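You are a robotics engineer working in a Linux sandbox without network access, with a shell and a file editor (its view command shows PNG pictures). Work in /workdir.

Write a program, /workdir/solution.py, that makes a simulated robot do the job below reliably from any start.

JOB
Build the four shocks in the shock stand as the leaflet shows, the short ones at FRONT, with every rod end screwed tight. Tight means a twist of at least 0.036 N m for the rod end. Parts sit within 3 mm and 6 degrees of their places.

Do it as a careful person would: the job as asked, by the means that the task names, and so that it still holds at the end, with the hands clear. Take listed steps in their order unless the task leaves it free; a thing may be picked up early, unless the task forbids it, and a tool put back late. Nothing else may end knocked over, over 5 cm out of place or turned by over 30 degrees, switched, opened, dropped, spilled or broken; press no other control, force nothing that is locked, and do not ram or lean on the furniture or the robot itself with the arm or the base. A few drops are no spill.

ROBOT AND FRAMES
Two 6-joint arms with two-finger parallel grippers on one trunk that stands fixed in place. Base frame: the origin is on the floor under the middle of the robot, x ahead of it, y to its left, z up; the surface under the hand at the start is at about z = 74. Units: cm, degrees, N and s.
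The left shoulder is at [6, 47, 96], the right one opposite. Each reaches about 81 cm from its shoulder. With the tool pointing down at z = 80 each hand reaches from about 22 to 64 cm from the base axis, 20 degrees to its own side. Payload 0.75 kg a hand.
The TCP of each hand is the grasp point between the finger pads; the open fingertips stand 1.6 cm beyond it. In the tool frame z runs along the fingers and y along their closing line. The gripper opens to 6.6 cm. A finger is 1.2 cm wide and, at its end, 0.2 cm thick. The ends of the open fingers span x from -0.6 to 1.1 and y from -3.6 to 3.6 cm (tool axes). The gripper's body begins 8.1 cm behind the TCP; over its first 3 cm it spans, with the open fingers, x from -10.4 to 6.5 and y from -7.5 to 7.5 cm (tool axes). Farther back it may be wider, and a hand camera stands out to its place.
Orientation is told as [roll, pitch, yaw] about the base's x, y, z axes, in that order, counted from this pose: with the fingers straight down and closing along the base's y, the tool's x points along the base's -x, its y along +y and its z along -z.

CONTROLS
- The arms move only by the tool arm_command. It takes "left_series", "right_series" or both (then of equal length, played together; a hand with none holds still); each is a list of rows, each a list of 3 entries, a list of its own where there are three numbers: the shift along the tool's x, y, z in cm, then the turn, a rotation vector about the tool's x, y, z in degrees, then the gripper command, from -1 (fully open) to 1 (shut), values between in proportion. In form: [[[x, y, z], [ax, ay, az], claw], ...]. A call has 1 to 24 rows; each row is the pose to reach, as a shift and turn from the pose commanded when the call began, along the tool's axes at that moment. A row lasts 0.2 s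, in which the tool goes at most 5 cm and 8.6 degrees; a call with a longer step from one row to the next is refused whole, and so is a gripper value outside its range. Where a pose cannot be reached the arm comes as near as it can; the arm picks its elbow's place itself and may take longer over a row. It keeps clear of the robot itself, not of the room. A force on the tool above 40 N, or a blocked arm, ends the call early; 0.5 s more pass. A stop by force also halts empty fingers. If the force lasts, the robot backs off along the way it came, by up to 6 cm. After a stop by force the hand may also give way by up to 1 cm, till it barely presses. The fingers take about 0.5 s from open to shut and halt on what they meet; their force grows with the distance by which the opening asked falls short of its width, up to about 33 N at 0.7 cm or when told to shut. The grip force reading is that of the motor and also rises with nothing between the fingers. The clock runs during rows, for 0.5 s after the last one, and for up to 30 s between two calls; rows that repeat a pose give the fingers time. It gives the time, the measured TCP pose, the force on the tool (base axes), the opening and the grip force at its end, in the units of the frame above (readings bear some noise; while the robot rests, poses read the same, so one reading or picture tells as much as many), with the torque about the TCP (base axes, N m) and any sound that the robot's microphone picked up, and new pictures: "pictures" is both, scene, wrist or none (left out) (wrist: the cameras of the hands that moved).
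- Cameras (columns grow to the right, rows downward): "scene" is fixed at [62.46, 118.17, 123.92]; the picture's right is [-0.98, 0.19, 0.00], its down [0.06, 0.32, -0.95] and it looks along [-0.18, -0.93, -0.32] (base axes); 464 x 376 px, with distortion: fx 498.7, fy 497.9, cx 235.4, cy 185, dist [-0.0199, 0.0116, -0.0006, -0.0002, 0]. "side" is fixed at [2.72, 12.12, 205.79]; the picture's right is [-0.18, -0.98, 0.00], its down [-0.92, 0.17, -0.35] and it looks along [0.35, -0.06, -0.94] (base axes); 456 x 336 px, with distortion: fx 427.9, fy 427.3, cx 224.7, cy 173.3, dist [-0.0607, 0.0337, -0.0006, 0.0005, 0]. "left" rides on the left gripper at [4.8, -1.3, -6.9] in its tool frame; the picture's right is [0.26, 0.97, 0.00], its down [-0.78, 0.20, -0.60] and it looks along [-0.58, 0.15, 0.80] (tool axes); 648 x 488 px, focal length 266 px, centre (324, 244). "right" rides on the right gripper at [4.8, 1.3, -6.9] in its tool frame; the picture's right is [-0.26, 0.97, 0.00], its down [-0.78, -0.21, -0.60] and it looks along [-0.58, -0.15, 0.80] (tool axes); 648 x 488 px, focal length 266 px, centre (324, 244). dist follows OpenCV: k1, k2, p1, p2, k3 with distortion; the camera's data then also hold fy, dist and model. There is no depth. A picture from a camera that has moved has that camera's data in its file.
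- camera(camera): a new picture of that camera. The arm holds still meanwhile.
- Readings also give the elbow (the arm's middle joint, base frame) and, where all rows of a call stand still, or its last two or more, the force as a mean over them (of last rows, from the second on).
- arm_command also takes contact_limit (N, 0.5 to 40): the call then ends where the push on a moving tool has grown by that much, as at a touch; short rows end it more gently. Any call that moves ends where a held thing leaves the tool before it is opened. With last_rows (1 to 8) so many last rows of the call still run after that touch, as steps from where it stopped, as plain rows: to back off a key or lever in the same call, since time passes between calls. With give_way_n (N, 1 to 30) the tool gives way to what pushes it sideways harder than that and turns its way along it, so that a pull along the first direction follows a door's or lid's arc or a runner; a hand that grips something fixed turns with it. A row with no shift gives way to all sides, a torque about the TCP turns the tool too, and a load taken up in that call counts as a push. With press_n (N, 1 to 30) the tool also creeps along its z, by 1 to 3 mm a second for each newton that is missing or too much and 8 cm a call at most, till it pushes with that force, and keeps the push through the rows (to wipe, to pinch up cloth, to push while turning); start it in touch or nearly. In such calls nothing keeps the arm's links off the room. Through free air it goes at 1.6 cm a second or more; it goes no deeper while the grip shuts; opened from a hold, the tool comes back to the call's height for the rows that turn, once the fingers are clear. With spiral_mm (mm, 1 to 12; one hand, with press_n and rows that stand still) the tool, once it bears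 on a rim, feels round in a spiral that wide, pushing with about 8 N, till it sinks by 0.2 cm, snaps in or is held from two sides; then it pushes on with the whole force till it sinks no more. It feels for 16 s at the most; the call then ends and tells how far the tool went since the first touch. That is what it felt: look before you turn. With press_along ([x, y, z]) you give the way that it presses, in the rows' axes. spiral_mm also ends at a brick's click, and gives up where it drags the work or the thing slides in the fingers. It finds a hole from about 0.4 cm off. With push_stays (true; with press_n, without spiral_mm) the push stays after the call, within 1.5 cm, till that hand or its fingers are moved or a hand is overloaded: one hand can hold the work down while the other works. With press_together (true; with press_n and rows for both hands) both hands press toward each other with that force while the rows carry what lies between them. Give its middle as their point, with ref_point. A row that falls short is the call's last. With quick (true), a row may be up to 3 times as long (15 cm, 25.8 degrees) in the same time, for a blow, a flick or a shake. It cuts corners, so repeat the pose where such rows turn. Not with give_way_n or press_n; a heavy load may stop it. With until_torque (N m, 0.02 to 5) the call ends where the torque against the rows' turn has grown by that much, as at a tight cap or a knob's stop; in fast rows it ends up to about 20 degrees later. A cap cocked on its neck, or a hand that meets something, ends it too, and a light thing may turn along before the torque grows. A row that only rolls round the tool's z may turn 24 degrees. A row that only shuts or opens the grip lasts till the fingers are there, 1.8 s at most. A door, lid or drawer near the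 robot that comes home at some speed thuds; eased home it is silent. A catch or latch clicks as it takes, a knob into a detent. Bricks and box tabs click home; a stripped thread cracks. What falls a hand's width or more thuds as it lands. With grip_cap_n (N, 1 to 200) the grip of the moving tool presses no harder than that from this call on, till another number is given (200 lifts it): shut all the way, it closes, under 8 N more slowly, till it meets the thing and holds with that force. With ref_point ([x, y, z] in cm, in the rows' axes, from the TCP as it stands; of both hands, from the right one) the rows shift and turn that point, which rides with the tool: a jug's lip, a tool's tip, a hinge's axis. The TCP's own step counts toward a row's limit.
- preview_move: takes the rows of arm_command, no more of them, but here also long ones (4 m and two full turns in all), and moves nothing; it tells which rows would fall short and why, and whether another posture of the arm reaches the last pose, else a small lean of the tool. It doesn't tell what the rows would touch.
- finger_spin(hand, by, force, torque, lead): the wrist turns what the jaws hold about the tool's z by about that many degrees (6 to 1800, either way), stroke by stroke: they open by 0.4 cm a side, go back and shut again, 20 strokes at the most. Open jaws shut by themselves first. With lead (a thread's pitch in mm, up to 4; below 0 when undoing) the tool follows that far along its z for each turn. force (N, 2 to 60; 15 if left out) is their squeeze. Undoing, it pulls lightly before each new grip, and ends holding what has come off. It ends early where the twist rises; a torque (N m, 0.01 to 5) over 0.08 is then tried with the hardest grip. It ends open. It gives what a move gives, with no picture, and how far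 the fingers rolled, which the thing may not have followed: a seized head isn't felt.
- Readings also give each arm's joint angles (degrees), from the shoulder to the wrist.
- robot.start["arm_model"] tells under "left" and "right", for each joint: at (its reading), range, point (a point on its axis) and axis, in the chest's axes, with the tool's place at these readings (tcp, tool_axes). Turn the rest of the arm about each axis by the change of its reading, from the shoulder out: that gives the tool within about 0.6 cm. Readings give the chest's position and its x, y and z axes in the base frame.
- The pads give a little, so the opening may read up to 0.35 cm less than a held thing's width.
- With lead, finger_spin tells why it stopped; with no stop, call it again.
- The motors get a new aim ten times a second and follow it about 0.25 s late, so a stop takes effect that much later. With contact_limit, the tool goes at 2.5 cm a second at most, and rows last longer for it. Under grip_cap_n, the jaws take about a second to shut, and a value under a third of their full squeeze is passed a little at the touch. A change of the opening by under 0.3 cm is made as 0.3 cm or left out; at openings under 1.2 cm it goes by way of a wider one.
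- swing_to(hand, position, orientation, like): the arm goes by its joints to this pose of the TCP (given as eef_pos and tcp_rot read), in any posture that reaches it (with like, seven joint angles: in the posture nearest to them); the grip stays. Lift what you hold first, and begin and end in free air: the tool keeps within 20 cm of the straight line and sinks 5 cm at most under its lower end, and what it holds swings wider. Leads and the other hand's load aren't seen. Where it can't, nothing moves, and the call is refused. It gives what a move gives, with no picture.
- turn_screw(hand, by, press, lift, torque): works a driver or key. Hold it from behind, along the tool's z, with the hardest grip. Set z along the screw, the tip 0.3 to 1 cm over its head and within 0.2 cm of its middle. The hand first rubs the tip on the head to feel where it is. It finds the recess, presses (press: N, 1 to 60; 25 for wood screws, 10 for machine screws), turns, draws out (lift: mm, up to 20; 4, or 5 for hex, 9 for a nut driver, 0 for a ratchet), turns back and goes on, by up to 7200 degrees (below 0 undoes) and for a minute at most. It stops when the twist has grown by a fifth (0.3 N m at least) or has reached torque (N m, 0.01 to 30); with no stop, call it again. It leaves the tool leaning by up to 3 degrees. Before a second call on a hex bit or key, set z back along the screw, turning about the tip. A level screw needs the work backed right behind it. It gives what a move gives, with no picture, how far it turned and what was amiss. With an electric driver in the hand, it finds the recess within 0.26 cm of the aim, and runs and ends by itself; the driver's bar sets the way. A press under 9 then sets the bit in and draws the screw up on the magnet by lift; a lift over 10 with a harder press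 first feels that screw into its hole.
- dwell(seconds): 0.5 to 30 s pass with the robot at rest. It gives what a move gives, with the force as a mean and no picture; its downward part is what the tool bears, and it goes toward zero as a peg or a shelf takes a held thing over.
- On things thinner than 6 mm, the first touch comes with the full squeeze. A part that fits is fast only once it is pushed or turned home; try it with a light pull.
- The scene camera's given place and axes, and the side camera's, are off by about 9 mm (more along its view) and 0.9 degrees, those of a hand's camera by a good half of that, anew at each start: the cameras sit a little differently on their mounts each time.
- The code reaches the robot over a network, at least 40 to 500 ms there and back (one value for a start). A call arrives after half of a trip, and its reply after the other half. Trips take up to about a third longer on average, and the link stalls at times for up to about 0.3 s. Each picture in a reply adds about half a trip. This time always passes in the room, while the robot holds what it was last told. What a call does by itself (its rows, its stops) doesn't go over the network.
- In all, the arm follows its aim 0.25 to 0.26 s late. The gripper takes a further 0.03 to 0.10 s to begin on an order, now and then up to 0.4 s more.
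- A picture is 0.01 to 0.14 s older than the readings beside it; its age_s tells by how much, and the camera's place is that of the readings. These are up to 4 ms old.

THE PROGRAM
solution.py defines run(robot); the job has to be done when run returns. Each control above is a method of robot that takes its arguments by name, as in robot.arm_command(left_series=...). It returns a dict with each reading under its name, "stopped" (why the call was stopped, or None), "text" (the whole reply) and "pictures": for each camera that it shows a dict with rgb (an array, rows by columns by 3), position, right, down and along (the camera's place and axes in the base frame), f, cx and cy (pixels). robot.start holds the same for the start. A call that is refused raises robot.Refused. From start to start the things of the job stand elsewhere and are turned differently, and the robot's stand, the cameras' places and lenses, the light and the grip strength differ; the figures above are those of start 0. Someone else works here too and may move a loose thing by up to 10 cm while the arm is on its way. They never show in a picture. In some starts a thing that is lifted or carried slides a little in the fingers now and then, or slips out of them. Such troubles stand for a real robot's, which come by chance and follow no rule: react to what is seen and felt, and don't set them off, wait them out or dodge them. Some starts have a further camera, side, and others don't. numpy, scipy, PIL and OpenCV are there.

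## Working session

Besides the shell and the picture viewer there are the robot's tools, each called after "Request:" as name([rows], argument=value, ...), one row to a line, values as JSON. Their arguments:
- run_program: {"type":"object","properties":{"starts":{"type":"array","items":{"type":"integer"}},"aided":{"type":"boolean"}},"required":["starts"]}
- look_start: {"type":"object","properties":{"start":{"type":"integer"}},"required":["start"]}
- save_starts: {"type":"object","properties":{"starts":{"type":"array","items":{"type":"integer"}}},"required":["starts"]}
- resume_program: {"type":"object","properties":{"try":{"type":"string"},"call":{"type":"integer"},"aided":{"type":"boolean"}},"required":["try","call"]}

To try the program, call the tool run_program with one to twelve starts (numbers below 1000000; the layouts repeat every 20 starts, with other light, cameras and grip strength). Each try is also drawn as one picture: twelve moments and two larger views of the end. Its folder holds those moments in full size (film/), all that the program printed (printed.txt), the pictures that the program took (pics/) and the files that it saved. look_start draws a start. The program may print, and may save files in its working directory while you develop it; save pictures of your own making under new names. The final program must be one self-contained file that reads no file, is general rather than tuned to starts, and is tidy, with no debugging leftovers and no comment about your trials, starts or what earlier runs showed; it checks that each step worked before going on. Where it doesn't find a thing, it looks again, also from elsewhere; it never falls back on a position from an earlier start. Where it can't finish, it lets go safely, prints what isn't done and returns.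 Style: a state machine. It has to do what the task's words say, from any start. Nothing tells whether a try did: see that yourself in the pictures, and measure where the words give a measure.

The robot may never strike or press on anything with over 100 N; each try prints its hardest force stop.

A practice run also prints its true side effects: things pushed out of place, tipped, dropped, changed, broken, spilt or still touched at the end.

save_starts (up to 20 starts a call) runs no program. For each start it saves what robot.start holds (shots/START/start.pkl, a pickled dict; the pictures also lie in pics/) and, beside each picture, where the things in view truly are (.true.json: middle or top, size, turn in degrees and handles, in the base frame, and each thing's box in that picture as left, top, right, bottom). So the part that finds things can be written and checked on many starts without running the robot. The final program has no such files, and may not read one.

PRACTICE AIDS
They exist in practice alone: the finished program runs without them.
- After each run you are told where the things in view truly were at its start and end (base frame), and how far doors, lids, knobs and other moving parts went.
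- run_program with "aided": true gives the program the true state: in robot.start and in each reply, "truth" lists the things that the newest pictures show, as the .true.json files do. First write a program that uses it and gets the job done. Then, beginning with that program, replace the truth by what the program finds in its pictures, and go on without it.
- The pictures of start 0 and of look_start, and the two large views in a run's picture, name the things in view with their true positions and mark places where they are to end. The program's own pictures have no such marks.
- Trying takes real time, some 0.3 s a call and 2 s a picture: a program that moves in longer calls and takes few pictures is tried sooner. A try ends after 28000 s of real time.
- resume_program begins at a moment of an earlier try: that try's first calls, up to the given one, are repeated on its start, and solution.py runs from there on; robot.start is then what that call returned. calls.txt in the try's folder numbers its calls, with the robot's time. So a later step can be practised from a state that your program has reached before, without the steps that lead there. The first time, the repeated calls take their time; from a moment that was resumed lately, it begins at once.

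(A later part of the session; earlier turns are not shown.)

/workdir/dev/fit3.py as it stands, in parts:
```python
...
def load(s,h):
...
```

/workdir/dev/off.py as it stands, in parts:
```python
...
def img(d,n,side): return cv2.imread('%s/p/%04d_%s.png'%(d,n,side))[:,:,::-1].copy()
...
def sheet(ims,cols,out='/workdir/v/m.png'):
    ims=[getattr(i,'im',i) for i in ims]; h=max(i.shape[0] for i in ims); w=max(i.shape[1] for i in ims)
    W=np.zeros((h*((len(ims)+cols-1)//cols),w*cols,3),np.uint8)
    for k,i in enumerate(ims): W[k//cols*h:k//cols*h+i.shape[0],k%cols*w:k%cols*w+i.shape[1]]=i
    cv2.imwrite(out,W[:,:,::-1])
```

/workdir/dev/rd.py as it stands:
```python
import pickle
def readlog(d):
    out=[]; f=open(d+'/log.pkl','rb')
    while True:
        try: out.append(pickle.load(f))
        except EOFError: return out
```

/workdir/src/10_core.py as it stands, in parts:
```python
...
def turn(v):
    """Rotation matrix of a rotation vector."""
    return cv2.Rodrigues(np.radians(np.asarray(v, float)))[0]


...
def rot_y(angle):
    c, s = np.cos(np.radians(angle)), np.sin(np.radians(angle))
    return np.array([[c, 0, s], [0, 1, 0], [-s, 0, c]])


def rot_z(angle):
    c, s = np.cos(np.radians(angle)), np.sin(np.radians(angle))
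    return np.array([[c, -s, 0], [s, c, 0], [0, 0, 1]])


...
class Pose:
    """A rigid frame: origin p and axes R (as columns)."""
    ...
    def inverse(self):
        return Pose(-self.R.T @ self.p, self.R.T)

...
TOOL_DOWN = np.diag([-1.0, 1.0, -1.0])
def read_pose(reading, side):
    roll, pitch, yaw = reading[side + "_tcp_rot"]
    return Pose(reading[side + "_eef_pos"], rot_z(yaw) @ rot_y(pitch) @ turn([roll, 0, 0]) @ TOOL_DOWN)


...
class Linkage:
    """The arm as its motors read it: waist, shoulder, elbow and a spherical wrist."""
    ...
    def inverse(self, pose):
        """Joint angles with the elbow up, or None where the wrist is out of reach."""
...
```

```bash
cd /workdir; for d in 005_start0 005_start3 005_start10 006_start3 007_start3 008_start3; do echo $d; ls runs/$d/p | tr '\n' ' '; echo; done; ls runs/006_start3 runs/005_start0/pics | head -40; grep -v "view" runs/007_start3/log.txt | cut -c1-220 | head -70
```

```text
005_start0

005_start3

005_start10

006_start3
0035_left.png 0037_right.png 0043_right.png 0045_right.png 0046_left.png 0048_right.png 0051_left.png 0060_left.png 0062_left.png 0064_left.png 0066_left.png 0068_left.png 0069_right.png 0071_right.png 
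007_start3
0000_right.png 0075_left.png 0077_right.png 0083_right.png 0085_right.png 0091_right.png 0092_left.png 0094_left.png 0096_left.png 0098_left.png 0099_right.png 0101_left.png 0103_right.png 0105_right.png 0111_right.png 0113_right.png 0119_right.png 0120_left.png 0122_left.png 0124_left.png 0126_left.png 0127_right.png 0129_left.png 0131_right.png 0133_right.png 0139_right.png 0141_right.png 0147_right.png 0148_left.png 0150_left.png 0152_left.png 0154_left.png 0155_right.png 0157_left.png 0159_right.png 0161_right.png 0164_right.png 0167_right.png 
008_start3
0173_right.png 0179_right.png 0181_right.png 0189_right.png 0190_left.png 0192_left.png 0194_left.png 0196_left.png 0197_right.png 0199_left.png 0201_left.png 0203_left.png 0205_left.png 
runs/005_start0/pics:
000_left.json
000_left.png
000_right.json
000_right.png
000_scene.json
000_scene.png
000_side.json
000_side.png
004_right.json
004_right.png
006_right.json
006_right.png
009_right.json
009_right.png
012_right.json
012_right.png
014_right.json
014_right.png
018_right.json
018_right.png
021_right.json
021_right.png
025_left.json
025_left.png
027_left.json
027_left.png
030_left.json
030_left.png
033_left.json
033_left.png
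035_left.json
035_left.png
039_left.json
039_left.png
042_left.json
042_left.png
073_right.json
073_right.png
104_right.json
[73 131] go left miss [-0.06 -0.14  0.18 -0.19 -0.14 -0.01] [ 0.16 -0.1  -0.08  0.18 -0.11 -0.07]
[75 133]       short damper [ 0.   2.5 81.2] [2.4, 2.4, 10.3] yaw -90.0 tilt 0 [76.0, 86.4] {}
[75 133] slack 14.124197885560307 13.549452896423055
[81 142] at part pose [-11.55  18.45  81.79] aim-q [0.   1.97 5.08] F [-1.5, 3.7, 24.2] T [-0.51, -1.25, 0.15] open 4.54 1.0 {}
[82 144] shut pose [-11.67  18.02  82.34] aim-q [-0.13 -0.43  0.53] F [-0.9, -2.4, 2.4] T [0.02, -0.32, 0.01] open 2.99 1.8 {}
[84 146] lifted pose [-11.7   17.96  86.17] aim-q [-0.03 -0.07  0.77] F [3.2, 6.3, 0.9] T [-0.09, 0.09, 0.1] open 0.0 2.7 {}
[91 154]       short damper [ 0.   2.5 81.2] [2.4, 2.4, 10.3] yaw -90.0 tilt 0 [76.0, 86.4] {}
[92 154]       short damper [ 0.   2.5 81.2] [2.4, 2.4, 10.3] yaw -90.0 tilt 0 [76.0, 86.4] {}
[93 158] collar down 84 pose [-0.71  3.72 90.79] aim-q [-0.54 -0.31 -0.26] F [-0.7, -1.0, -3.8] T [0.1, -0.02, 0.05] open 0.0 2.1 {}
[94 158]       short damper [ 0.   2.5 81.2] [2.4, 2.4, 10.3] yaw -90.0 tilt 0 [76.0, 86.4] {}
[95 160] collar down 82.5 pose [-0.75  3.64 89.52] aim-q [-0.58 -0.39 -0.03] F [-2.6, -2.1, -3.7] T [0.06, -0.07, 0.06] open 0.0 2.6 {}
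[96 160]       short damper [ 0.   2.5 81.2] [2.4, 2.4, 10.3] yaw -90.0 tilt 0 [76.0, 86.4] {}
[97 162] collar down 81.5 pose [-0.62  3.52 88.74] aim-q [-0.45 -0.51  0.18] F [-3.3, -4.2, -2.7] T [-0.01, -0.11, 0.11] open 0.0 2.9 {}
[98 162]       short damper [ 0.   2.5 81.2] [2.4, 2.4, 10.3] yaw -90.0 tilt 0 [76.0, 86.4] {}
[99 162]       short damper [ 0.   2.5 81.2] [2.4, 2.4, 10.3] yaw -90.0 tilt 0 [76.0, 86.4] {}
[101 163]       short damper [ 0.   2.5 81.2] [2.4, 2.4, 10.3] yaw -90.0 tilt 0 [76.0, 86.4] {}
[103 165]       short damper [ 0.   2.5 81.2] [2.4, 2.4, 10.3] yaw -90.0 tilt 0 [76.0, 86.4] {}
[103 165] checkpoint collar
[103 165] slack 29.811499839992088 34.91277320103903
[105 169]       short spring [ -1.5 -16.5  77.9] [2.6, 2.6, 6.0] yaw -90.0 tilt 0 [74.9, 80.9] {}
[109 175] at part pose [ -1.93 -16.65  79.78] aim-q [-0.38 -0.12  0.5 ] F [7.4, 2.2, -4.0] T [-0.01, -0.11, 0.1] open 4.5 0.1 {}
[110 176] shut pose [ -2.4  -16.78  80.37] aim-q [-0.47 -0.12  0.59] F [8.4, 2.3, -3.9] T [-0.04, 0.05, 0.0] open 2.92 0.1 {}
[111 176]       short spring [ -1.5 -16.5  77.9] [2.6, 2.6, 6.0] yaw -90.0 tilt 0 [74.9, 80.9] {}
[112 178] lifted pose [ -2.56 -16.76  84.7 ] aim-q [-0.11  0.03  1.3 ] F [2.0, 1.6, 2.9] T [-0.03, 0.06, -0.08] open 1.98 16.3 {}
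[113 178]       short spring [ -1.5 -16.2  82.3] [2.6, 2.6, 6.0] yaw -103.0 tilt 1 [79.2, 85.3] {}
[119 187]       short damper [ 0.   2.5 81.2] [2.4, 2.4, 10.3] yaw -90.0 tilt 0 [76.0, 86.4] {}
[119 187]       short spring [ 0.2  2.7 90. ] [2.6, 2.6, 6.0] yaw -103.0 tilt 3 [86.9, 93.1] {}
[120 187]       short damper [ 0.   2.5 81.2] [2.4, 2.4, 10.3] yaw -90.0 tilt 0 [76.0, 86.4] {}
[120 187]       short spring [ 0.2  2.7 90. ] [2.6, 2.6, 6.0] yaw -103.0 tilt 3 [86.9, 93.1] {}
[121 190] spring down 87 pose [-1.16  1.82 89.22] aim-q [-0.26 -0.31 -0.27] F [-3.1, -2.6, -4.2] T [0.01, -0.11, -0.05] open 1.94 15.8 {}
[122 190]       short damper [ 0.   2.5 81.2] [2.4, 2.4, 10.3] yaw -90.0 tilt 0 [76.0, 86.4] {}
[122 190]       short spring [-0.1  2.3 86.9] [2.6, 2.6, 6.0] yaw -103.0 tilt 3 [83.8, 89.9] {}
[123 192] spring down 85 pose [-1.27  1.85 87.44] aim-q [-0.37 -0.28 -0.04] F [-4.3, -3.8, -3.0] T [0.11, -0.07, 0.0] open 1.91 13.8 {}
[124 192]       short damper [ 0.   2.5 81.2] [2.4, 2.4, 10.3] yaw -90.0 tilt 0 [76.0, 86.4] {}
[124 192]       short spring [-0.1  2.4 85.1] [2.6, 2.6, 6.0] yaw -104.0 tilt 1 [82.0, 88.1] {}
[125 194] spring down 83 pose [-1.25  1.71 85.31] aim-q [-0.35 -0.43 -0.17] F [-3.6, -2.1, -3.8] T [0.04, -0.11, -0.08] open 1.91 13.4 {}
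[126 194]       short damper [ 0.   2.4 81.2] [2.4, 2.4, 10.3] yaw -90.0 tilt 1 [76.0, 86.4] {}
[126 194]       short spring [-0.1  2.3 82.9] [2.6, 2.6, 6.0] yaw -105.0 tilt 1 [79.9, 86.0] {}
[127 194]       short damper [ 0.   2.4 81.2] [2.4, 2.4, 10.3] yaw -90.0 tilt 0 [76.0, 86.4] {}
[127 194]       short spring [-0.1  2.3 82.9] [2.6, 2.6, 6.0] yaw -105.0 tilt 1 [79.9, 86.0] {}
[129 196]       short damper [ 0.   2.4 81.2] [2.4, 2.4, 10.3] yaw -90.0 tilt 0 [76.0, 86.4] {}
[129 196]       short spring [ 0.   2.3 81.3] [2.6, 2.6, 6.0] yaw -105.0 tilt 0 [78.3, 84.3] {}
[131 198]       short damper [ 0.   2.4 81.2] [2.4, 2.4, 10.3] yaw -90.0 tilt 0 [76.0, 86.4] {}
[131 198]       short spring [ 0.   2.3 81.3] [2.6, 2.6, 6.0] yaw -105.0 tilt 0 [78.3, 84.3] {}
[131 198] checkpoint spring
[131 198] slack 28.163093930966063 27.671942478123363
[133 203]       spring cup [-12.2   7.   75.3] [2.7, 2.7, 0.9] yaw -76.0 tilt 0 [74.9, 75.8] {}
[137 209] at part pose [-12.18   6.88  76.99] aim-q [ 0.02 -0.1   0.25] F [3.7, 3.7, -2.2] T [0.3, -0.18, -0.1] open 4.5 0.0 {}
[138 210] shut pose [-12.34   6.61  77.01] aim-q [-0.16 -0.26  0.02] F [3.8, 6.5, -3.7] T [0.12, -0.15, 0.06] open 2.92 0.0 {}
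[139 210]       spring cup [-12.2   7.   75.4] [2.7, 2.7, 0.9] yaw -76.0 tilt 0 [74.9, 75.8] {}
[140 212] lifted pose [-12.28   6.69  80.74] aim-q [0.07 0.08 0.67] F [2.0, 4.2, -0.1] T [-0.1, 0.02, -0.04] open 2.56 12.8 {}
[141 212]       spring cup [-12.1   7.1  79.1] [2.7, 2.7, 0.9] yaw -76.0 tilt 0 [78.6, 79.5] {}
[147 221]       short damper [ 0.   2.4 81.2] [2.4, 2.4, 10.3] yaw -90.0 tilt 0 [76.0, 86.4] {}
[147 221]       spring cup [-0.2  2.3 87.4] [2.7, 2.7, 0.9] yaw -77.0 tilt 0 [87.0, 87.9] {}
[147 221]       short spring [ 0.   2.3 81.3] [2.6, 2.6, 6.0] yaw -105.0 tilt 0 [78.3, 84.3] {}
[148 221]       short damper [ 0.   2.4 81.2] [2.4, 2.4, 10.3] yaw -90.0 tilt 0 [76.0, 86.4] {}
[148 221]       spring cup [-0.2  2.3 87.4] [2.7, 2.7, 0.9] yaw -77.0 tilt 0 [87.0, 87.9] {}
[148 221]       short spring [ 0.   2.3 81.3] [2.6, 2.6, 6.0] yaw -105.0 tilt 0 [78.3, 84.3] {}
[149 223] cup down 86.6 pose [-0.35  1.87 87.87] aim-q [-0.22 -0.16 -0.41] F [-3.1, -2.7, -3.0] T [0.04, -0.14, 0.06] open 2.56 12.8 {}
[150 223]       short damper [-0.1  2.4 81.2] [2.4, 2.4, 10.3] yaw -90.0 tilt 1 [76.0, 86.4] {}
[150 223]       spring cup [-0.2  2.3 86.3] [2.7, 2.7, 0.9] yaw -76.0 tilt 0 [85.8, 86.7] {}
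[150 223]       short spring [ 0.   2.3 81.3] [2.6, 2.6, 6.0] yaw -105.0 tilt 1 [78.3, 84.4] {}
[151 224] cup down 86 pose [-0.24  1.9  87.6 ] aim-q [-0.11 -0.13 -0.07] F [-5.4, -4.4, -0.5] T [0.01, -0.07, 0.03] open 2.56 13.1 {}
[152 224]       short damper [ 0.   2.4 81.2] [2.4, 2.4, 10.3] yaw -90.0 tilt 0 [76.0, 86.4] {}
[152 224]       spring cup [-0.1  2.3 86. ] [2.7, 2.7, 0.9] yaw -76.0 tilt 0 [85.5, 86.4] {}
[152 224]       short spring [ 0.   2.3 81.3] [2.6, 2.6, 6.0] yaw -105.0 tilt 0 [78.3, 84.3] {}
[153 226] cup down 85.3 pose [-0.28  1.88 86.72] aim-q [-0.15 -0.16 -0.25] F [-4.1, -3.7, -2.1] T [0.09, -0.04, -0.01] open 2.56 12.7 {}
[154 226]       short damper [-0.1  2.3 81.2] [2.4, 2.4, 10.3] yaw -90.0 tilt 1 [76.0, 86.4] {}
[154 226]       spring cup [-0.2  2.2 85.1] [2.7, 2.7, 0.9] yaw -76.0 tilt 0 [84.6, 85.5] {}
[154 226]       short spring [ 0.   2.3 81.3] [2.6, 2.6, 6.0] yaw -105.0 tilt 1 [78.3, 84.4] {}ls: cannot access 'runs/005_start0/p': No such file or directory
ls: cannot access 'runs/005_start3/p': No such file or directory
ls: cannot access 'runs/005_start10/p': No such file or directory
```

```bash
cd /workdir; cat > dev/m1.py <<'E'
from off import *
ims=[img('/workdir/runs/007_start3',n,s) for n,s in [(105,'right'),(113,'right'),(119,'right'),(141,'right'),(147,'right'),(161,'right')]]
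sheet(ims,3)
E
cd dev; python3 m1.py
```

```text
(no output)
```

View /workdir/v/m.png

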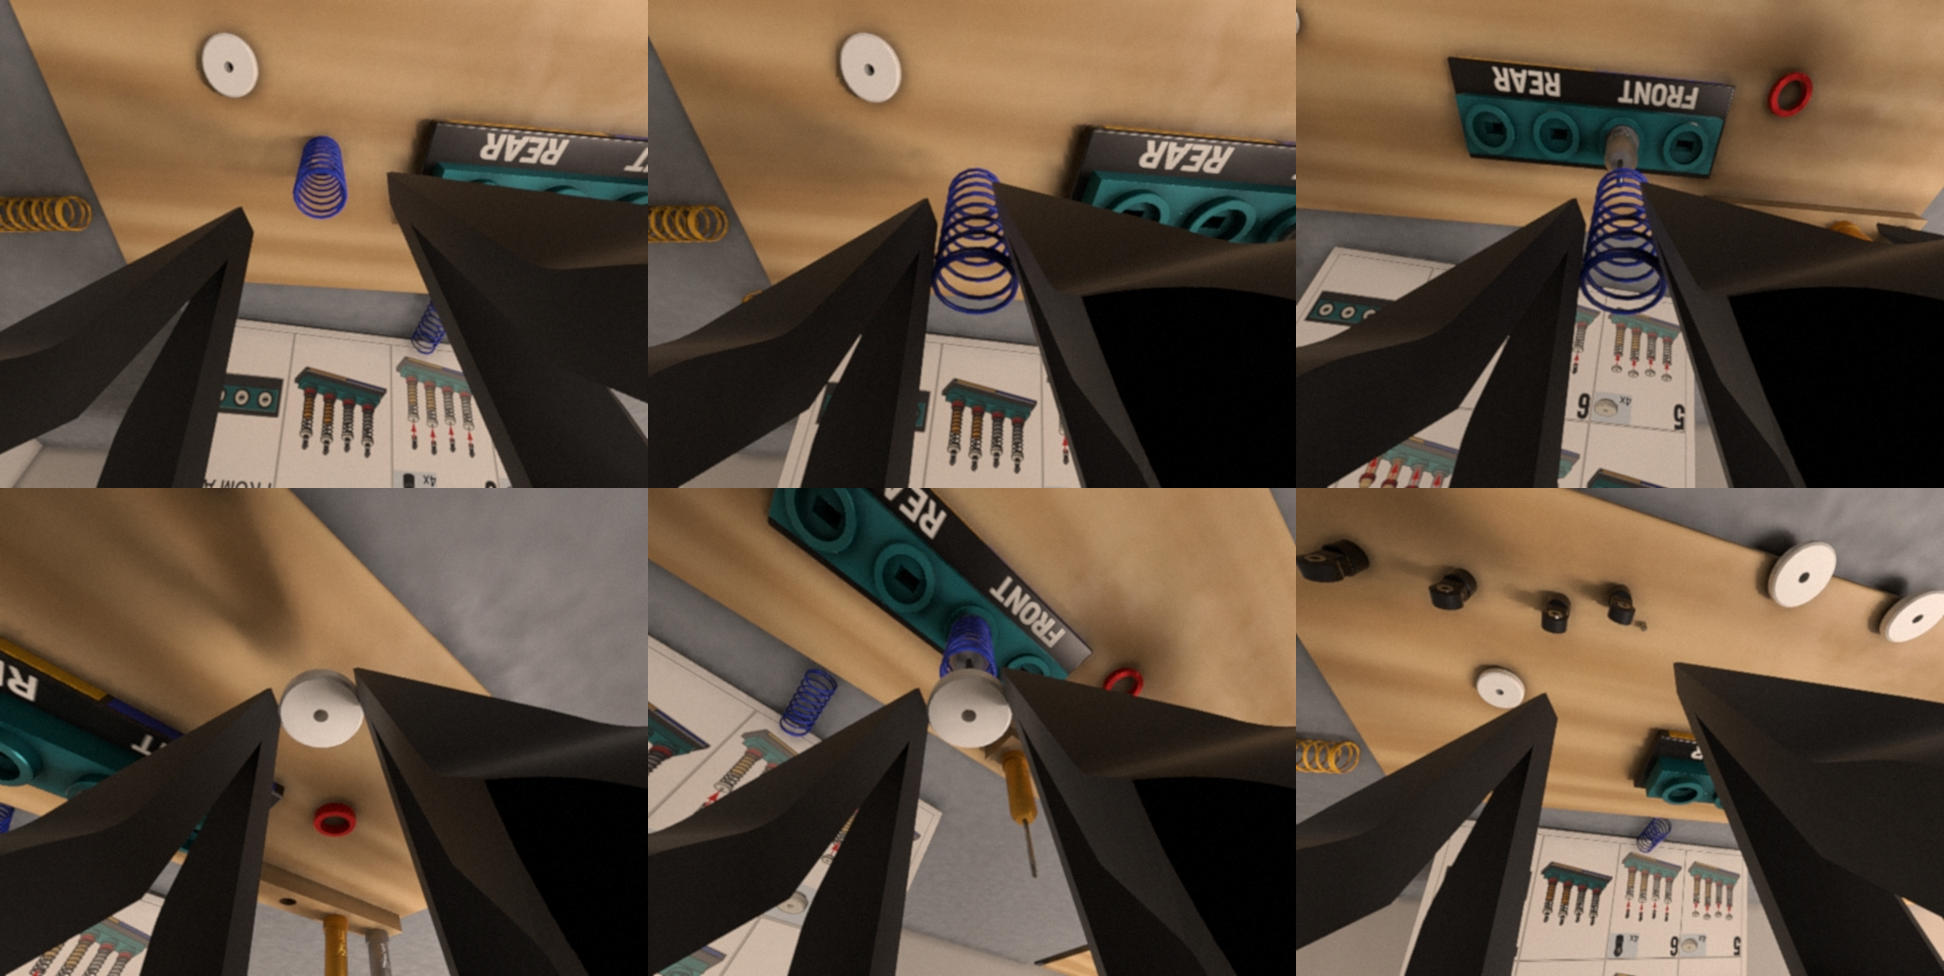

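```bash
cd /workdir; cat > dev/m1.py <<'E'
from off import *
ims=[img('/workdir/runs/006_start3',n,s) for n,s in [(35,'left'),(37,'right'),(46,'left'),(48,'right'),(60,'left')]]+[img('/workdir/runs/008_start3',190,'left')]
sheet(ims,3)
E
cd dev; python3 m1.py
```

```text
(no output)
```

View /workdir/v/m.png

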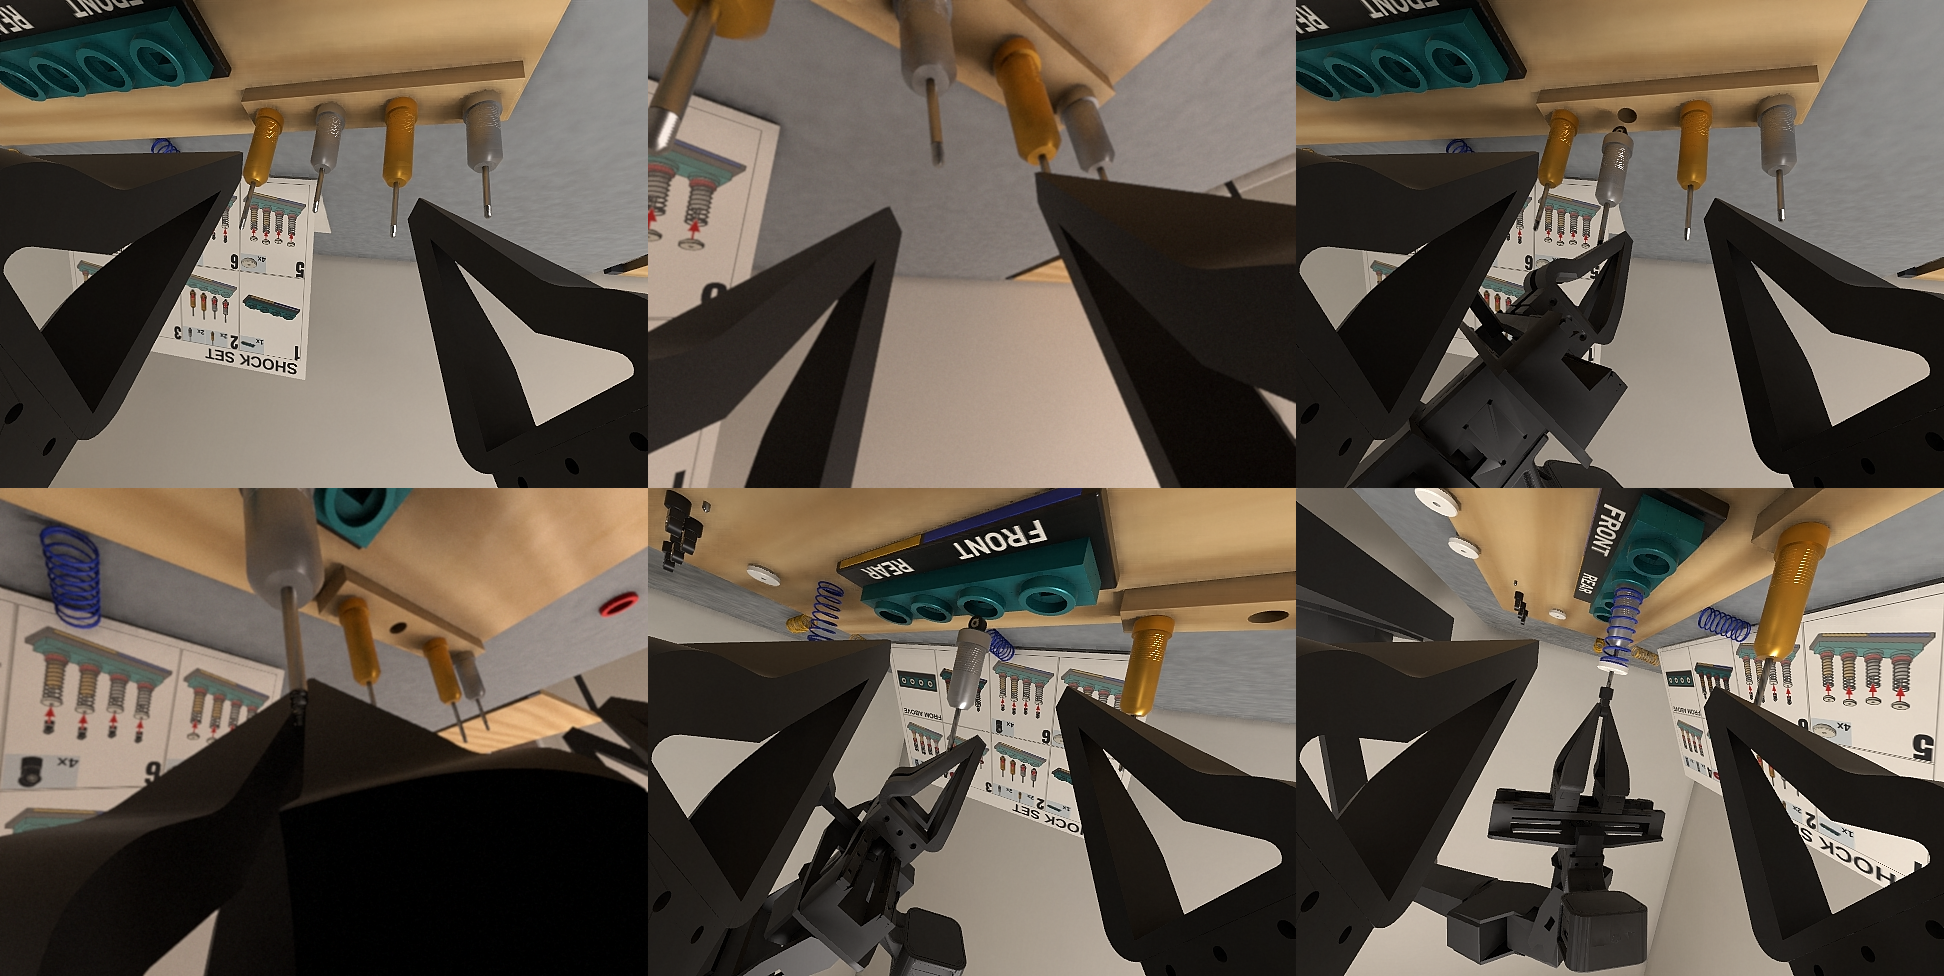

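```bash
cd /workdir; grep roll runs/009_start3/log.txt | cut -c1-170 | tail -42 | awk 'NR<16 || NR%2==0'; python3 - <<'E'
import pickle
s=pickle.load(open('/workdir/shots/0/start.pkl','rb'))
print(s['arm_model']['right']['range'])
E
cat dev/e2.py dev/e3.py | head -70
```

```text
[242 372] roll 0 got -0.7 q6 -53.1 [-0.09  2.22 88.06] Tz -0.06 F [0.5, 1.0, 0.1] open 1.01 33.1 {} [-90.0]
[243 376] roll 90 got 89.4 q6 36.3 [-0.06  2.39 88.14] Tz 0.12 F [1.3, 2.3, 0.6] open 1.01 32.9 {} [-97.0]
[244 377] roll 90 got 89.8 q6 126.1 [-0.    2.38 88.08] Tz 0.08 F [4.1, 3.9, 1.0] open 1.01 32.4 {} [-93.0]
[245 378] roll 0 got 0.5 q6 126.5 [-0.02  2.31 88.06] Tz 0.09 F [-2.0, -1.5, -0.3] open 2.02 0.0 {} [-93.0]
[246 381] roll -180 got -179.5 q6 -53.0 [-0.07  2.29 88.03] Tz -0.1 F [2.1, 1.9, 0.8] open 2.02 0.0 {} [-93.0]
[247 382] roll 0 got -0.0 q6 -53.0 [-0.08  2.3  88.03] Tz -0.03 F [-4.2, -2.2, -0.6] open 1.01 32.8 {} [-93.0]
[249 385] roll 90 got 89.2 q6 36.2 [-0.06  2.36 88.04] Tz 0.09 F [-3.0, -4.0, 1.3] open 1.01 33.3 {} [-96.0]
[250 387] roll 90 got 89.8 q6 126.0 [-0.02  2.39 88.03] Tz 0.13 F [3.8, 3.0, 0.5] open 1.01 32.5 {} [-91.0]
[251 388] roll 0 got 0.5 q6 126.5 [ 0.01  2.34 88.02] Tz 0.05 F [3.3, 2.1, 0.6] open 2.02 0.1 {} [-91.0]
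[252 390] roll -180 got -179.1 q6 -52.6 [-0.04  2.3  88.01] Tz -0.02 F [1.7, 0.4, 0.0] open 2.02 0.1 {} [-91.0]
[253 391] roll 0 got -0.4 q6 -53.0 [-0.05  2.31 88.01] Tz -0.02 F [-0.1, 1.3, 0.7] open 1.01 33.0 {} [-91.0]
[254 394] roll 90 got 89.3 q6 36.3 [-0.03  2.38 87.97] Tz 0.09 F [2.6, 1.4, 1.5] open 1.01 32.5 {} [-96.0]
[255 396] roll 90 got 89.8 q6 126.2 [-0.02  2.32 87.97] Tz 0.07 F [-2.3, -0.7, 0.2] open 1.01 33.2 {} [-93.0]
[256 397] roll 0 got 0.7 q6 126.8 [ 0.03  2.28 87.97] Tz 0.08 F [-1.4, -1.6, 0.4] open 2.02 0.1 {} [-94.0]
[257 399] roll -180 got -179.3 q6 -52.5 [-0.05  2.3  87.93] Tz -0.02 F [1.6, 1.6, 0.6] open 2.02 0.1 {} [-94.0]
[258 400] roll 0 got -0.7 q6 -53.1 [-0.08  2.31 87.93] Tz -0.11 F [0.7, 0.9, 1.0] open 1.01 32.6 {} [-93.0]
[261 403] roll 3 got 2.4 q6 -14.7 [-0.05  2.32 87.93] Tz 0.23 F [0.5, -0.5, 0.1] open 1.04 33.4 {} [-100.0]
[263 405] roll 3 got 2.7 q6 -9.3 [-0.04  2.31 87.93] Tz 0.37 F [0.6, -1.5, -0.1] open 1.08 32.7 {} [-102.0]
[265 406] roll 3 got 3.0 q6 -3.2 [-0.03  2.32 87.94] Tz 0.36 F [-0.1, -1.8, 0.1] open 1.12 33.3 {} [-102.0]
[267 408] roll 3 got 3.0 q6 3.0 [-0.08  2.34 87.94] Tz 0.37 F [0.3, 0.1, 0.6] open 1.15 32.7 {} [-102.0]
[269 410] roll 3 got 3.2 q6 9.1 [-0.13  2.32 87.95] Tz 0.31 F [-5.2, -4.7, 0.3] open 1.19 33.1 {} [-101.0]
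[271 411] roll 3 got 2.8 q6 14.8 [-0.13  2.4  87.92] Tz 0.33 F [1.2, -0.4, 1.7] open 1.19 33.3 {} [-101.0]
[273 413] roll 3 got 2.8 q6 20.9 [-0.17  2.38 87.92] Tz 0.3 F [-1.1, -1.7, 0.5] open 1.15 33.2 {} [-100.0]
[275 415] roll 3 got 3.7 q6 27.3 [-0.2   2.43 87.93] Tz 0.23 F [2.4, 1.9, 2.9] open 1.12 32.9 {} [-99.0]
[277 416] roll 3 got 3.0 q6 33.1 [-0.22  2.45 87.94] Tz 0.17 F [1.0, 0.2, 0.9] open 1.04 32.7 {} [-98.0]
[279 418] roll 3 got 3.1 q6 39.0 [-0.24  2.45 87.96] Tz 0.19 F [-0.5, 0.0, 0.1] open 1.01 32.6 {} [-99.0]
[281 420] roll 3 got 3.0 q6 45.1 [-0.22  2.47 87.96] Tz 0.22 F [-1.8, -2.1, 0.2] open 1.01 32.8 {} [-99.0]
[283 422] roll 3 got 2.7 q6 50.5 [-0.27  2.53 87.94] Tz 0.48 F [0.3, 0.5, 1.3] open 1.01 33.2 {} [-102.0]
[285 424] roll 3 got 3.0 q6 56.7 [-0.33  2.65 87.92] Tz 0.46 F [3.5, 3.9, 3.3] open 0.97 33.2 {} [-102.0]
[[-175.0, 175.0], [-104.0, 70.0], [0.0, 0.0], [2.0, 178.0], [-175.0, 175.0], [-105.0, 126.0], [-175.0, 175.0]]
import time
def run(robot):
    b=Bot(robot); b.rec('start',robot.start); h='right'; K=KK[h]
    t0=time.time()
    p=np.array([44,-10,93.]); b.move(h,p,lean(K.az(p),15))
    q0=K.ik(*b.cmd[h]); print(q0,b.last[h+'_joint angles'],qmeas(b,h))
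    for j in range(6):
        seq=list(np.arange(0,2.1,.25))+list(np.arange(1.75,-2.1,-.25))+list(np.arange(-1.75,0.1,.25))
        for d in seq:
            q=q0.copy(); q[j]+=d; jmove(b,h,[q],tag='sweep%d'%j)
    print('time',time.time()-t0)
    for i in range(5):
        b.rec('dwell',robot.dwell(seconds=2)); print(qmeas(b,h)-q0)
    rng=np.random.default_rng(0)
    for i in range(12):
        q=q0+rng.normal(size=6)*2
        jmove(b,h,[(q+K.ik(*b.cmd[h]))/2,q],tag='pre'); e0=qmeas(b,h)-q
        n=12
        A=np.array([.4,1.2,1,.7,.7,.7])
        jmove(b,h,[q+A*(-1)**k*(1-k/n) for k in range(n+1)],tag='dither'); print(e0,qmeas(b,h)-q)
    print('time',time.time()-t0)
    b.save()
def run(robot):
    b=Bot(robot); b.rec('start',robot.start)
    rng=np.random.default_rng(1)
    d=sorted([t['centre'] for t in robot.start['truth'] if 'damper' in t['name']],key=lambda c:c[1])[0]
    C=np.array([d[0]-6,d[1]-12.9,0])
    def go(h,p,R,tag,**kw):
        q=KK[h].ik(p,R); q0=KK[h].ik(*b.cmd[h])
        n=int(max(1,np.ceil(np.abs((q-q0)/np.array([3,3,4,5,5,6])).max())))
        qs=[q0+(q-q0)*i/n for i in range(1,n+1)]+[q,q]
        while len(qs)>24: jmove(b,h,qs[:20]); qs=qs[20:]
        jmove(b,h,qs,tag=tag,**kw)
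    park={'left':np.array([25,50,102.]),'right':np.array([25,-50,102.])}
    for h,o in (('right','left'),('left','right')):
        K=KK[h]
        go(o,park[o],lean(KK[o].az(park[o]),0),'park')
        n=0;tries=0
        while n<28 and tries<20000:
            tries+=1
            p=C+np.array([rng.uniform(-16,4),rng.uniform(-22,22),rng.uniform(92,103)])
            az=K.az(p)+rng.uniform(-25,25); R=lean(az,rng.uniform(0,35),rng.uniform(-70,70) if n%4 else rng.uniform(-160,160))
            if not K.ok(p,R): continue
            cam=p+R@np.array([4.8,1.3*K.s,-6.9]); v=R.T@(C+[0,0,77]-cam)
            ax=np.array([-.58,-.15*K.s,.8]); dn=np.array([-.78,-.21*K.s,-.6]); 
            if v@ax<0 or not -0.8<(v@dn)/(v@ax)<-0.15 or abs(np.cross(dn,ax)@v/(v@ax))>.8: continue
            if (p+R@np.array([-10.4,0,-8.1]))[2]<93: continue
            go(h,p,R,'data',pictures='wrist'); n+=1
            if n%7==0:
                q=K.ik(p,R)
                for sg in (1,-1):
                    jmove(b,h,[q+sg*np.array([2,-1,-1,2,2,2])]*2+[q]*3,tag='data',pictures='wrist')
        if h=='right':
            for k,(dy,tilt,roll,z) in enumerate([(-7.2,10,40,83),(-4,15,40,82),(-7.2,20,0,82),(-2.4,20,60,84)]):
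                p=C+np.array([1,dy,z]); R=lean(K.az(p),tilt,roll)
                if K.ok(p,R):
                    if k==0: go(h,p+[0,0,10],R,'')
                    go(h,p,R,'data',pictures='wrist')
            go(h,b.cmd[h][0]+[-3,-3,12],b.cmd[h][1],'')
        p=np.array([28,-K.s*25,102.]); go(h,p,lean(K.az(p),0),'')
    b.save()
```

```bash
cd /workdir; cat runs/002_start0/printed.txt | head -30; cat dev/plot.py; sed -n 1,72p dev/base.py | grep -n "def \|pickle" ; python3 - <<'E'
import pickle,numpy as np
np.set_printoptions(precision=2,suppress=True,linewidth=200)
L=pickle.load(open('/workdir/runs/002_start0/log.pkl','rb'))
print(len(L)); print({k:(v if k!='reply' else None) for k,v in L[5].items()} if isinstance(L[5],dict) else [type(x) for x in L[5]])
E
```

```text
['stopped', 'text', 't', 'left_eef_pos', 'left_tcp_rot', 'left_contact_force', 'left_torque', 'left_opening', 'left_finger_force', 'left_joint angles', 'left_elbow', 'right_eef_pos', 'right_tcp_rot', 'right_contact_force', 'right_torque', 'right_opening', 'right_finger_force', 'right_joint angles', 'right_elbow', 'chest position', 'chest axes', 'truth', 'pictures', 'arm_model']
[{'name': 'short damper', 'centre': [51.5, 16.2, 80.4], 'size': [2.4, 2.4, 10.3], 'yaw': -90.0, 'tilt': 0, 'foot_top_z': [75.2, 85.6]}, {'name': 'spring collar', 'centre': [35.0, 35.7, 74.4], 'size': [2.9, 2.9, 0.8], 'yaw': -95.0, 'tilt': 0, 'foot_top_z': [74.0, 74.8]}, {'name': 'short spring', 'centre': [57.3, -14.5, 77.0], 'size': [2.6, 2.6, 6.0], 'yaw': 55.0, 'tilt': 0, 'foot_top_z': [74.0, 80.0]}, {'name': 'spring cup', 'centre': [33.5, 6.9, 75.3], 'size': [2.7, 2.7, 0.9], 'yaw': -90.0, 'tilt': 0, 'foot_top_z': [74.9, 75.8]}, {'name': 'short damper', 'centre': [51.5, 27.2, 80.4], 'size': [2.4, 2.4, 10.3], 'yaw': -65.0, 'tilt':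 0, 'foot_top_z': [75.2, 85.6]}, {'name': 'spring collar', 'centre': [33.5, 20.4, 75.3], 'size': [2.9, 2.9, 0.8], 'yaw': -90.0, 'tilt': 0, 'foot_top_z': [74.9, 75.7]}, {'name': 'short spring', 'centre': [37.5, -22.5, 77.9], 'size': [2.6, 2.6, 6.0], 'yaw': 45.0, 'tilt': 0, 'foot_top_z': [74.9, 80.9]}, {'name': 'spring cup', 'centre': [30.0, 1.3, 75.3], 'size': [2.7, 2.7, 0.9], 'yaw': 36.0, 'tilt': 0, 'foot_top_z': [74.9, 75.8]}, {'name': 'long damper', 'centre': [51.5, 10.7, 81.2], 'size': [2.4, 2.4, 11.9], 'yaw': -110.0, 'tilt': 0, 'foot_top_z': [75.2, 87.2]}, {'name': 'spring collar', 'centre': [33.5, 14.6, 75.3], 'size': [2.9, 2.9, 0.8], 'yaw': -90.0, 'tilt': 0, 'foot_top_z': [74.9, 75.7]}, {'name': 'long spring', 'centre': [38.8, -27.4, 78.7], 'size': [2.6, 2.6, 7.6], 'yaw': 71.0, 'tilt': 0, 'foot_top_z': [74.9, 82.5]}, {'name': 'spring cup', 'centre': [39.6, -16.2, 75.3], 'size': [2.7, 2.7, 0.9], 'yaw': 1.0, 'tilt': 0, 'foot_top_z': [74.9, 75.8]}, {'name': 'long damper', 'centre': [51.5, 21.7, 81.2], 'size': [2.4, 2.4, 11.9], 'yaw': -80.0, 'tilt': 0, 'foot_top_z': [75.2, 87.2]}, {'name': 'spring collar', 'centre': [42.5, 39.4, 74.4], 'size': [2.9, 2.9, 0.8], 'yaw': -126.0, 'tilt': 0, 'foot_top_z': [74.0, 74.8]}, {'name': 'long spring', 'centre': [46.7, -30.3, 78.7], 'size': [2.6, 2.6, 7.6], 'yaw': -114.0, 'tilt': 0, 'foot_top_z': [74.9, 82.5]}, {'name': 'spring cup', 'centre': [42.7, -20.5, 75.3], 'size': [2.7, 2.7, 0.9], 'yaw': -87.0, 'tilt': 0, 'foot_top_z': [74.9, 75.8]}]
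['Refused', 'start']
t: 1.3
left_eef_pos: [44.29, 27.56, 99.29]
left_tcp_rot: [0.4, 0.9, -0.1]
left_contact_force: [1.7, -1.7, 1.5]
left_mean force: [2.16, -1.36, 0.82]
left_torque: [0.06, 0.1, -0.07]
left_opening: 6.6
left_finger_force: 0.0
left_joint angles: [26.9, 15.2, 0.0, 82.8, 0.0, 83.1, 26.7]
left_elbow: [18.11, 40.9, 123.41]
right_eef_pos: [34.61, -6.41, 98.97]
right_tcp_rot: [-0.9, 0.7, 0.4]
right_contact_force: [1.3, 4.0, 2.0]
right_mean force: [2.41, 3.54, 1.66]
right_torque: [-0.1, 0.0, -0.04]
right_opening: 6.6
right_finger_force: 0.1
right_joint angles: [54.8, 29.7, 0.0, 60.6, 0.1, 90.8, 54.4]
right_elbow: [17.61, -30.6, 119.09]
right joints allow a turn about the tool's z of: [120.0, -230.0]
chest position: [0.01, 0.02, 96.0]
chest axes: [[1.0, 0.0, 0.0], [0.0, 1.0, 0.0], [0.0, 0.0, 1.0]]
 right t 1.3 cmd [34.6  -6.45 98.98] [-1.   0.7  0.4] meas [34.61 -6.41 98.97] [-0.9  0.7  0.4] F [1.3, 4.0, 2.0] op 6.6 0.1
 right t 3.0 cmd [34.6  -6.45 98.98] [-1.   0.7  0.4] meas [34.61 -6.42 98.96] [-0.9  0.7  0.4] F [2.1, 3.9, 1.1] op 6.6 0.1
 right t 5.4 cmd [34.6  -6.45 98.98] [-1.   0.7  0.4] meas [34.6  -6.41 98.96] [-0.8  0.8  0.4] F [0.1, 1.2, 0.1] op 5.01 0.1
 right t 7.9 cmd [34.6  -6.45 98.98] [-1.   0.7  0.4] meas [34.63 -6.45 99.07] [-0.9  0.6  0.4] F [2.0, 3.4, 2.0] op 3.3 0.1
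 right t 10.3 cmd [34.6  -6.45 98.98] [-1.   0.7  0.4] meas [34.64 -6.4  99.03] [-0.8  0.6  0.4] F [4.7, 6.0, 3.4] op 1.59 0.1
import numpy as np, cv2
COL=[(200,0,0),(0,140,0),(0,0,220),(200,0,200),(0,150,150),(120,120,0),(0,0,0),(255,128,0)]
def panel(series,title='',w=480,h=320,xl=None,yl=None,dots=True,lines=True):
    im=np.full((h,w,3),255,np.uint8)
    X=np.concatenate([np.asarray(s[0],float) for s in series]);Y=np.concatenate([np.asarray(s[1],float) for s in series])
    xl=xl or (np.nanmin(X),np.nanmax(X)+1e-9); yl=yl or (np.nanmin(Y),np.nanmax(Y)+1e-9)
    f=lambda x,y:(int(40+(x-xl[0])/(xl[1]-xl[0])*(w-50)),int(h-20-(y-yl[0])/(yl[1]-yl[0])*(h-40)))
    def ticks(a,b):
        s=10**np.floor(np.log10((b-a)/2)); s*=[1,2,5][int(np.searchsorted([8,16],(b-a)/s))]; return np.arange(np.ceil(a/s)*s,b,s)
    for t in ticks(*xl): cv2.line(im,f(t,yl[0]),f(t,yl[1]),(220,)*3); cv2.putText(im,'%g'%round(t,6),(f(t,0)[0]-8,h-5),0,.35,(0,0,0))
    for t in ticks(*yl): cv2.line(im,f(xl[0],t),f(xl[1],t),(220,)*3); cv2.putText(im,'%g'%round(t,6),(2,f(0,t)[1]+4),0,.35,(0,0,0))
    for i,s in enumerate(series):
        P=[f(x,y) for x,y in zip(*s[:2]) if np.isfinite(x) and np.isfinite(y)]
        if lines:
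            for a,b in zip(P,P[1:]): cv2.line(im,a,b,COL[i%8],1,cv2.LINE_AA)
        if dots:
            for a in P: cv2.circle(im,a,2,COL[i%8],-1)
    cv2.putText(im,title,(45,13),0,.45,(0,0,0)); return im
def grid(ps,cols,out='/workdir/v/m.png'):
    while len(ps)%cols: ps=ps+[np.full_like(ps[0],255)]
    cv2.imwrite(out,np.vstack([np.hstack(ps[i:i+cols]) for i in range(0,len(ps),cols)])[:,:,::-1])
1:import numpy as np, pickle, cv2
5:def rpy(r): return Ro.from_euler('xyz',r,degrees=True).as_matrix()@R0
6:def torpy(R): return Ro.from_matrix(R@R0).as_euler('xyz',degrees=True)
7:def rv(v): return Ro.from_rotvec(np.radians(v)).as_matrix()
8:def tov(R): return np.degrees(Ro.from_matrix(R).as_rotvec())
10:    def __init__(s,robot):
14:    def pose(s,h): return np.array(s.last[h+'_eef_pos']),rpy(s.last[h+'_tcp_rot'])
15:    def rec(s,tag,rep):
18:    def save(s): pickle.dump(s.log,open('log.pkl','wb'))
19:    def move(s,h,p,R=None,claw=None,step=3.0,astep=7,hold=1,tag='',**kw):
34:    def goto(s,h,p,R=None,it=2,**kw):
40:    def pic(s,c,tag=''):
42:    def show(s,h,tag=''):
45:def Rz(a): return rv([0,0,a])
46:def Ry(a): return rv([0,a,0])
47:def lean(az,tilt,roll=0): return Rz(az)@Ry(180-tilt)@Rz(roll)
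49:    def __init__(s,h): s.s=1 if h=='right' else -1; s.S=np.array([6,-47.*s.s,96]); s.L1=30.586;s.L2=30.003;s.L3=19.975;s.al=11.21
50:    def fk(s,q):
53:    def ik(s,p,R):
60:    def ok(s,p,R):
63:    def az(s,p): return np.degrees(np.arctan2(p[1]-s.S[1],p[0]-s.S[0]))
65:def qmeas(b,h): return KK[h].ik(*b.pose(h))
66:def jmove(b,h,qs,claw=None,tag='',**kw):
74
[<class 'str'>, <class 'dict'>, <class 'dict'>]
```

```bash
cd /workdir/dev; cat > m2.py <<'E'
from off import *
import plot
d='/workdir/runs/009_start3'
for d in ['/workdir/runs/007_start3']:
    L=readlog(d); st=pickle.load(open('/workdir/shots/3/start.pkl','rb'))
    K=Linkage(st['arm_model']['right'],st['chest position'])
for d in ['005_start0','005_start3','005_start10','006_start3','008_start3']:
    L=readlog('/workdir/runs/'+d); aim={}; last={}
    for n,name,kw,rep in L:
        if not isinstance(rep,dict) or 'right_eef_pos' not in rep: continue
        for side in ('right',):
            K=Linkage(st['arm_model'][side],st['chest position'])
            q=K.inverse(read_pose(rep,side))
            if name=='swing_to' and kw['hand']==side:
                r,p,y=kw['orientation']; aim[side]=Pose(kw['position'],rot_z(y)@rot_y(p)@turn([r,0,0])@TOOL_DOWN)
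            if name=='arm_command' and side+'_series' in kw and side in aim:
                rows=[aim[side]@Pose(r[0],turn(r[1])) for r in kw[side+'_series']]
                aim[side]=rows[-1]; qa=K.inverse(rows[-1]); ql=K.inverse(rows[max(-2,-len(rows))])
                print(d[:9],n,len(rows),'move',q-last[side],' lead',ql-qa,' q-aim',q-qa)
            last[side]=q
E
python3 m2.py | cut -c1-200 | head -60
```

```text
005_start 131 17 move [-33.73 -45.79  50.93  -1.77  -4.07  -2.77]  lead [-0.29 -0.75  0.35 -0.08 -0.22 -0.33]  q-aim [-0.25  0.37  0.99 -0.07 -0.57 -0.3 ]
005_start 116 11 move [-20.61 -25.    15.04  -1.62  11.93   6.23]  lead [-0.39 -0.75  0.4  -0.24  0.07  0.2 ]  q-aim [-0.26  0.4   0.58  0.07 -0.03 -0.13]
005_start 135 19 move [-30.46 -51.92  59.07  -1.83  -1.2   -1.5 ]  lead [-0.33 -0.94  0.32 -0.08 -0.06 -0.14]  q-aim [ 0.12  0.22  0.54 -0.06 -0.14 -0.01]
008_start 171 24 move [ -0.11   4.3    0.45  -0.18  -3.88 -57.36]  lead [ 0.  0.  0. -0.  0.  0.]  q-aim [-0.24  0.06  0.05 -0.25  0.18  0.6 ]
008_start 172 1 move [ 0.01 -0.01  0.02  0.   -0.   -0.19]  lead [0. 0. 0. 0. 0. 0.]  q-aim [ 0.06  0.85  0.37 -0.05 -0.02  0.1 ]
008_start 174 5 move [-0.    7.69  1.28  0.45 -9.1  -0.63]  lead [-0.08  0.72  0.25  0.21 -0.2  -0.32]  q-aim [ 0.02  0.88  0.21  0.27  0.11 -0.42]
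008_start 175 3 move [ 0.01  0.99 -0.1  -0.32 -0.13  0.07]  lead [-0.29  0.65 -0.22 -0.01 -0.21 -0.26]  q-aim [ 0.13  0.7   0.65 -0.27 -0.04  0.11]
008_start 176 3 move [-0.05 -0.47  0.1  -0.06 -0.84  0.31]  lead [-0.25 -0.61  0.14  0.17 -0.21  0.29]  q-aim [ 0.01  0.59  0.24 -0.09  0.15 -0.04]
008_start 177 3 move [-0.    0.03 -0.06  0.08  0.11  0.13]  lead [ 0.31  0.29 -0.29 -0.01  0.24  0.3 ]  q-aim [-0.04  0.49  0.46  0.09 -0.2   0.06]
008_start 178 1 move [ 0.09 -0.02 -0.01  0.16  0.2  -0.05]  lead [0. 0. 0. 0. 0. 0.]  q-aim [0.05 0.47 0.45 0.25 0.   0.01]
008_start 180 4 move [-0.09 -5.14 -0.66 -0.11  6.21 -0.1 ]  lead [-0.17 -0.63 -0.34 -0.19  0.27  0.27]  q-aim [-0.03  0.72  0.27  0.    0.1  -0.11]
008_start 182 22 move [ 10.85  23.54 -59.95  -0.09  36.51  11.17]  lead [ 0.31  0.67  0.34  0.18 -0.24  0.19]  q-aim [ 0.15  0.97  0.51 -0.05 -0.19  0.03]
008_start 183 3 move [-0.03  0.26 -0.49 -0.    0.74 -0.22]  lead [-0.29  0.61 -0.29 -0.01  0.21 -0.28]  q-aim [ 0.11  0.8   0.53  0.01  0.04 -0.08]
008_start 184 3 move [-0.08 -0.32  0.6   0.11 -0.99  0.28]  lead [-0.3  -0.58  0.33  0.08 -0.21  0.26]  q-aim [ 0.07  0.88  0.53  0.04 -0.17  0.07]
008_start 185 3 move [ 0.04  0.01 -0.46 -0.19  0.71  0.1 ]  lead [-0.19 -0.03 -0.3  -0.01  0.18 -0.12]  q-aim [ 0.11  0.69  0.52 -0.15  0.02  0.1 ]
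008_start 186 3 move [-0.01  0.5  -0.56 -0.02  0.7   0.  ]  lead [ 0.02  0.62 -0.33 -0.    0.18  0.03]  q-aim [ 0.03  1.02  0.28 -0.    0.37  0.03]
008_start 187 3 move [-0.01 -0.02  0.5   0.13 -1.31 -0.17]  lead [-0.23 -0.57  0.32  0.19 -0.13 -0.25]  q-aim [ 0.08  1.45  0.07 -0.04 -0.04  0.03]
008_start 188 3 move [-0.   -0.09 -0.02 -0.13  0.45  0.04]  lead [-0.06 -0.64 -0.37 -0.01  0.12 -0.03]  q-aim [ 0.06  1.14  0.51 -0.1  -0.21  0.04]
008_start 191 3 move [-0.02  0.02  0.48  0.15 -0.98 -0.08]  lead [-0.17 -0.7   0.39  0.2  -0.14 -0.25]  q-aim [ 0.07  1.23  0.01 -0.03  0.18  0.  ]
008_start 193 4 move [-0.   -0.48  0.86 -0.06 -0.97  0.  ]  lead [-0.06 -0.23  0.39  0.2  -0.14 -0.12]  q-aim [ 0.06  0.38  0.33 -0.09  0.13  0.01]
```

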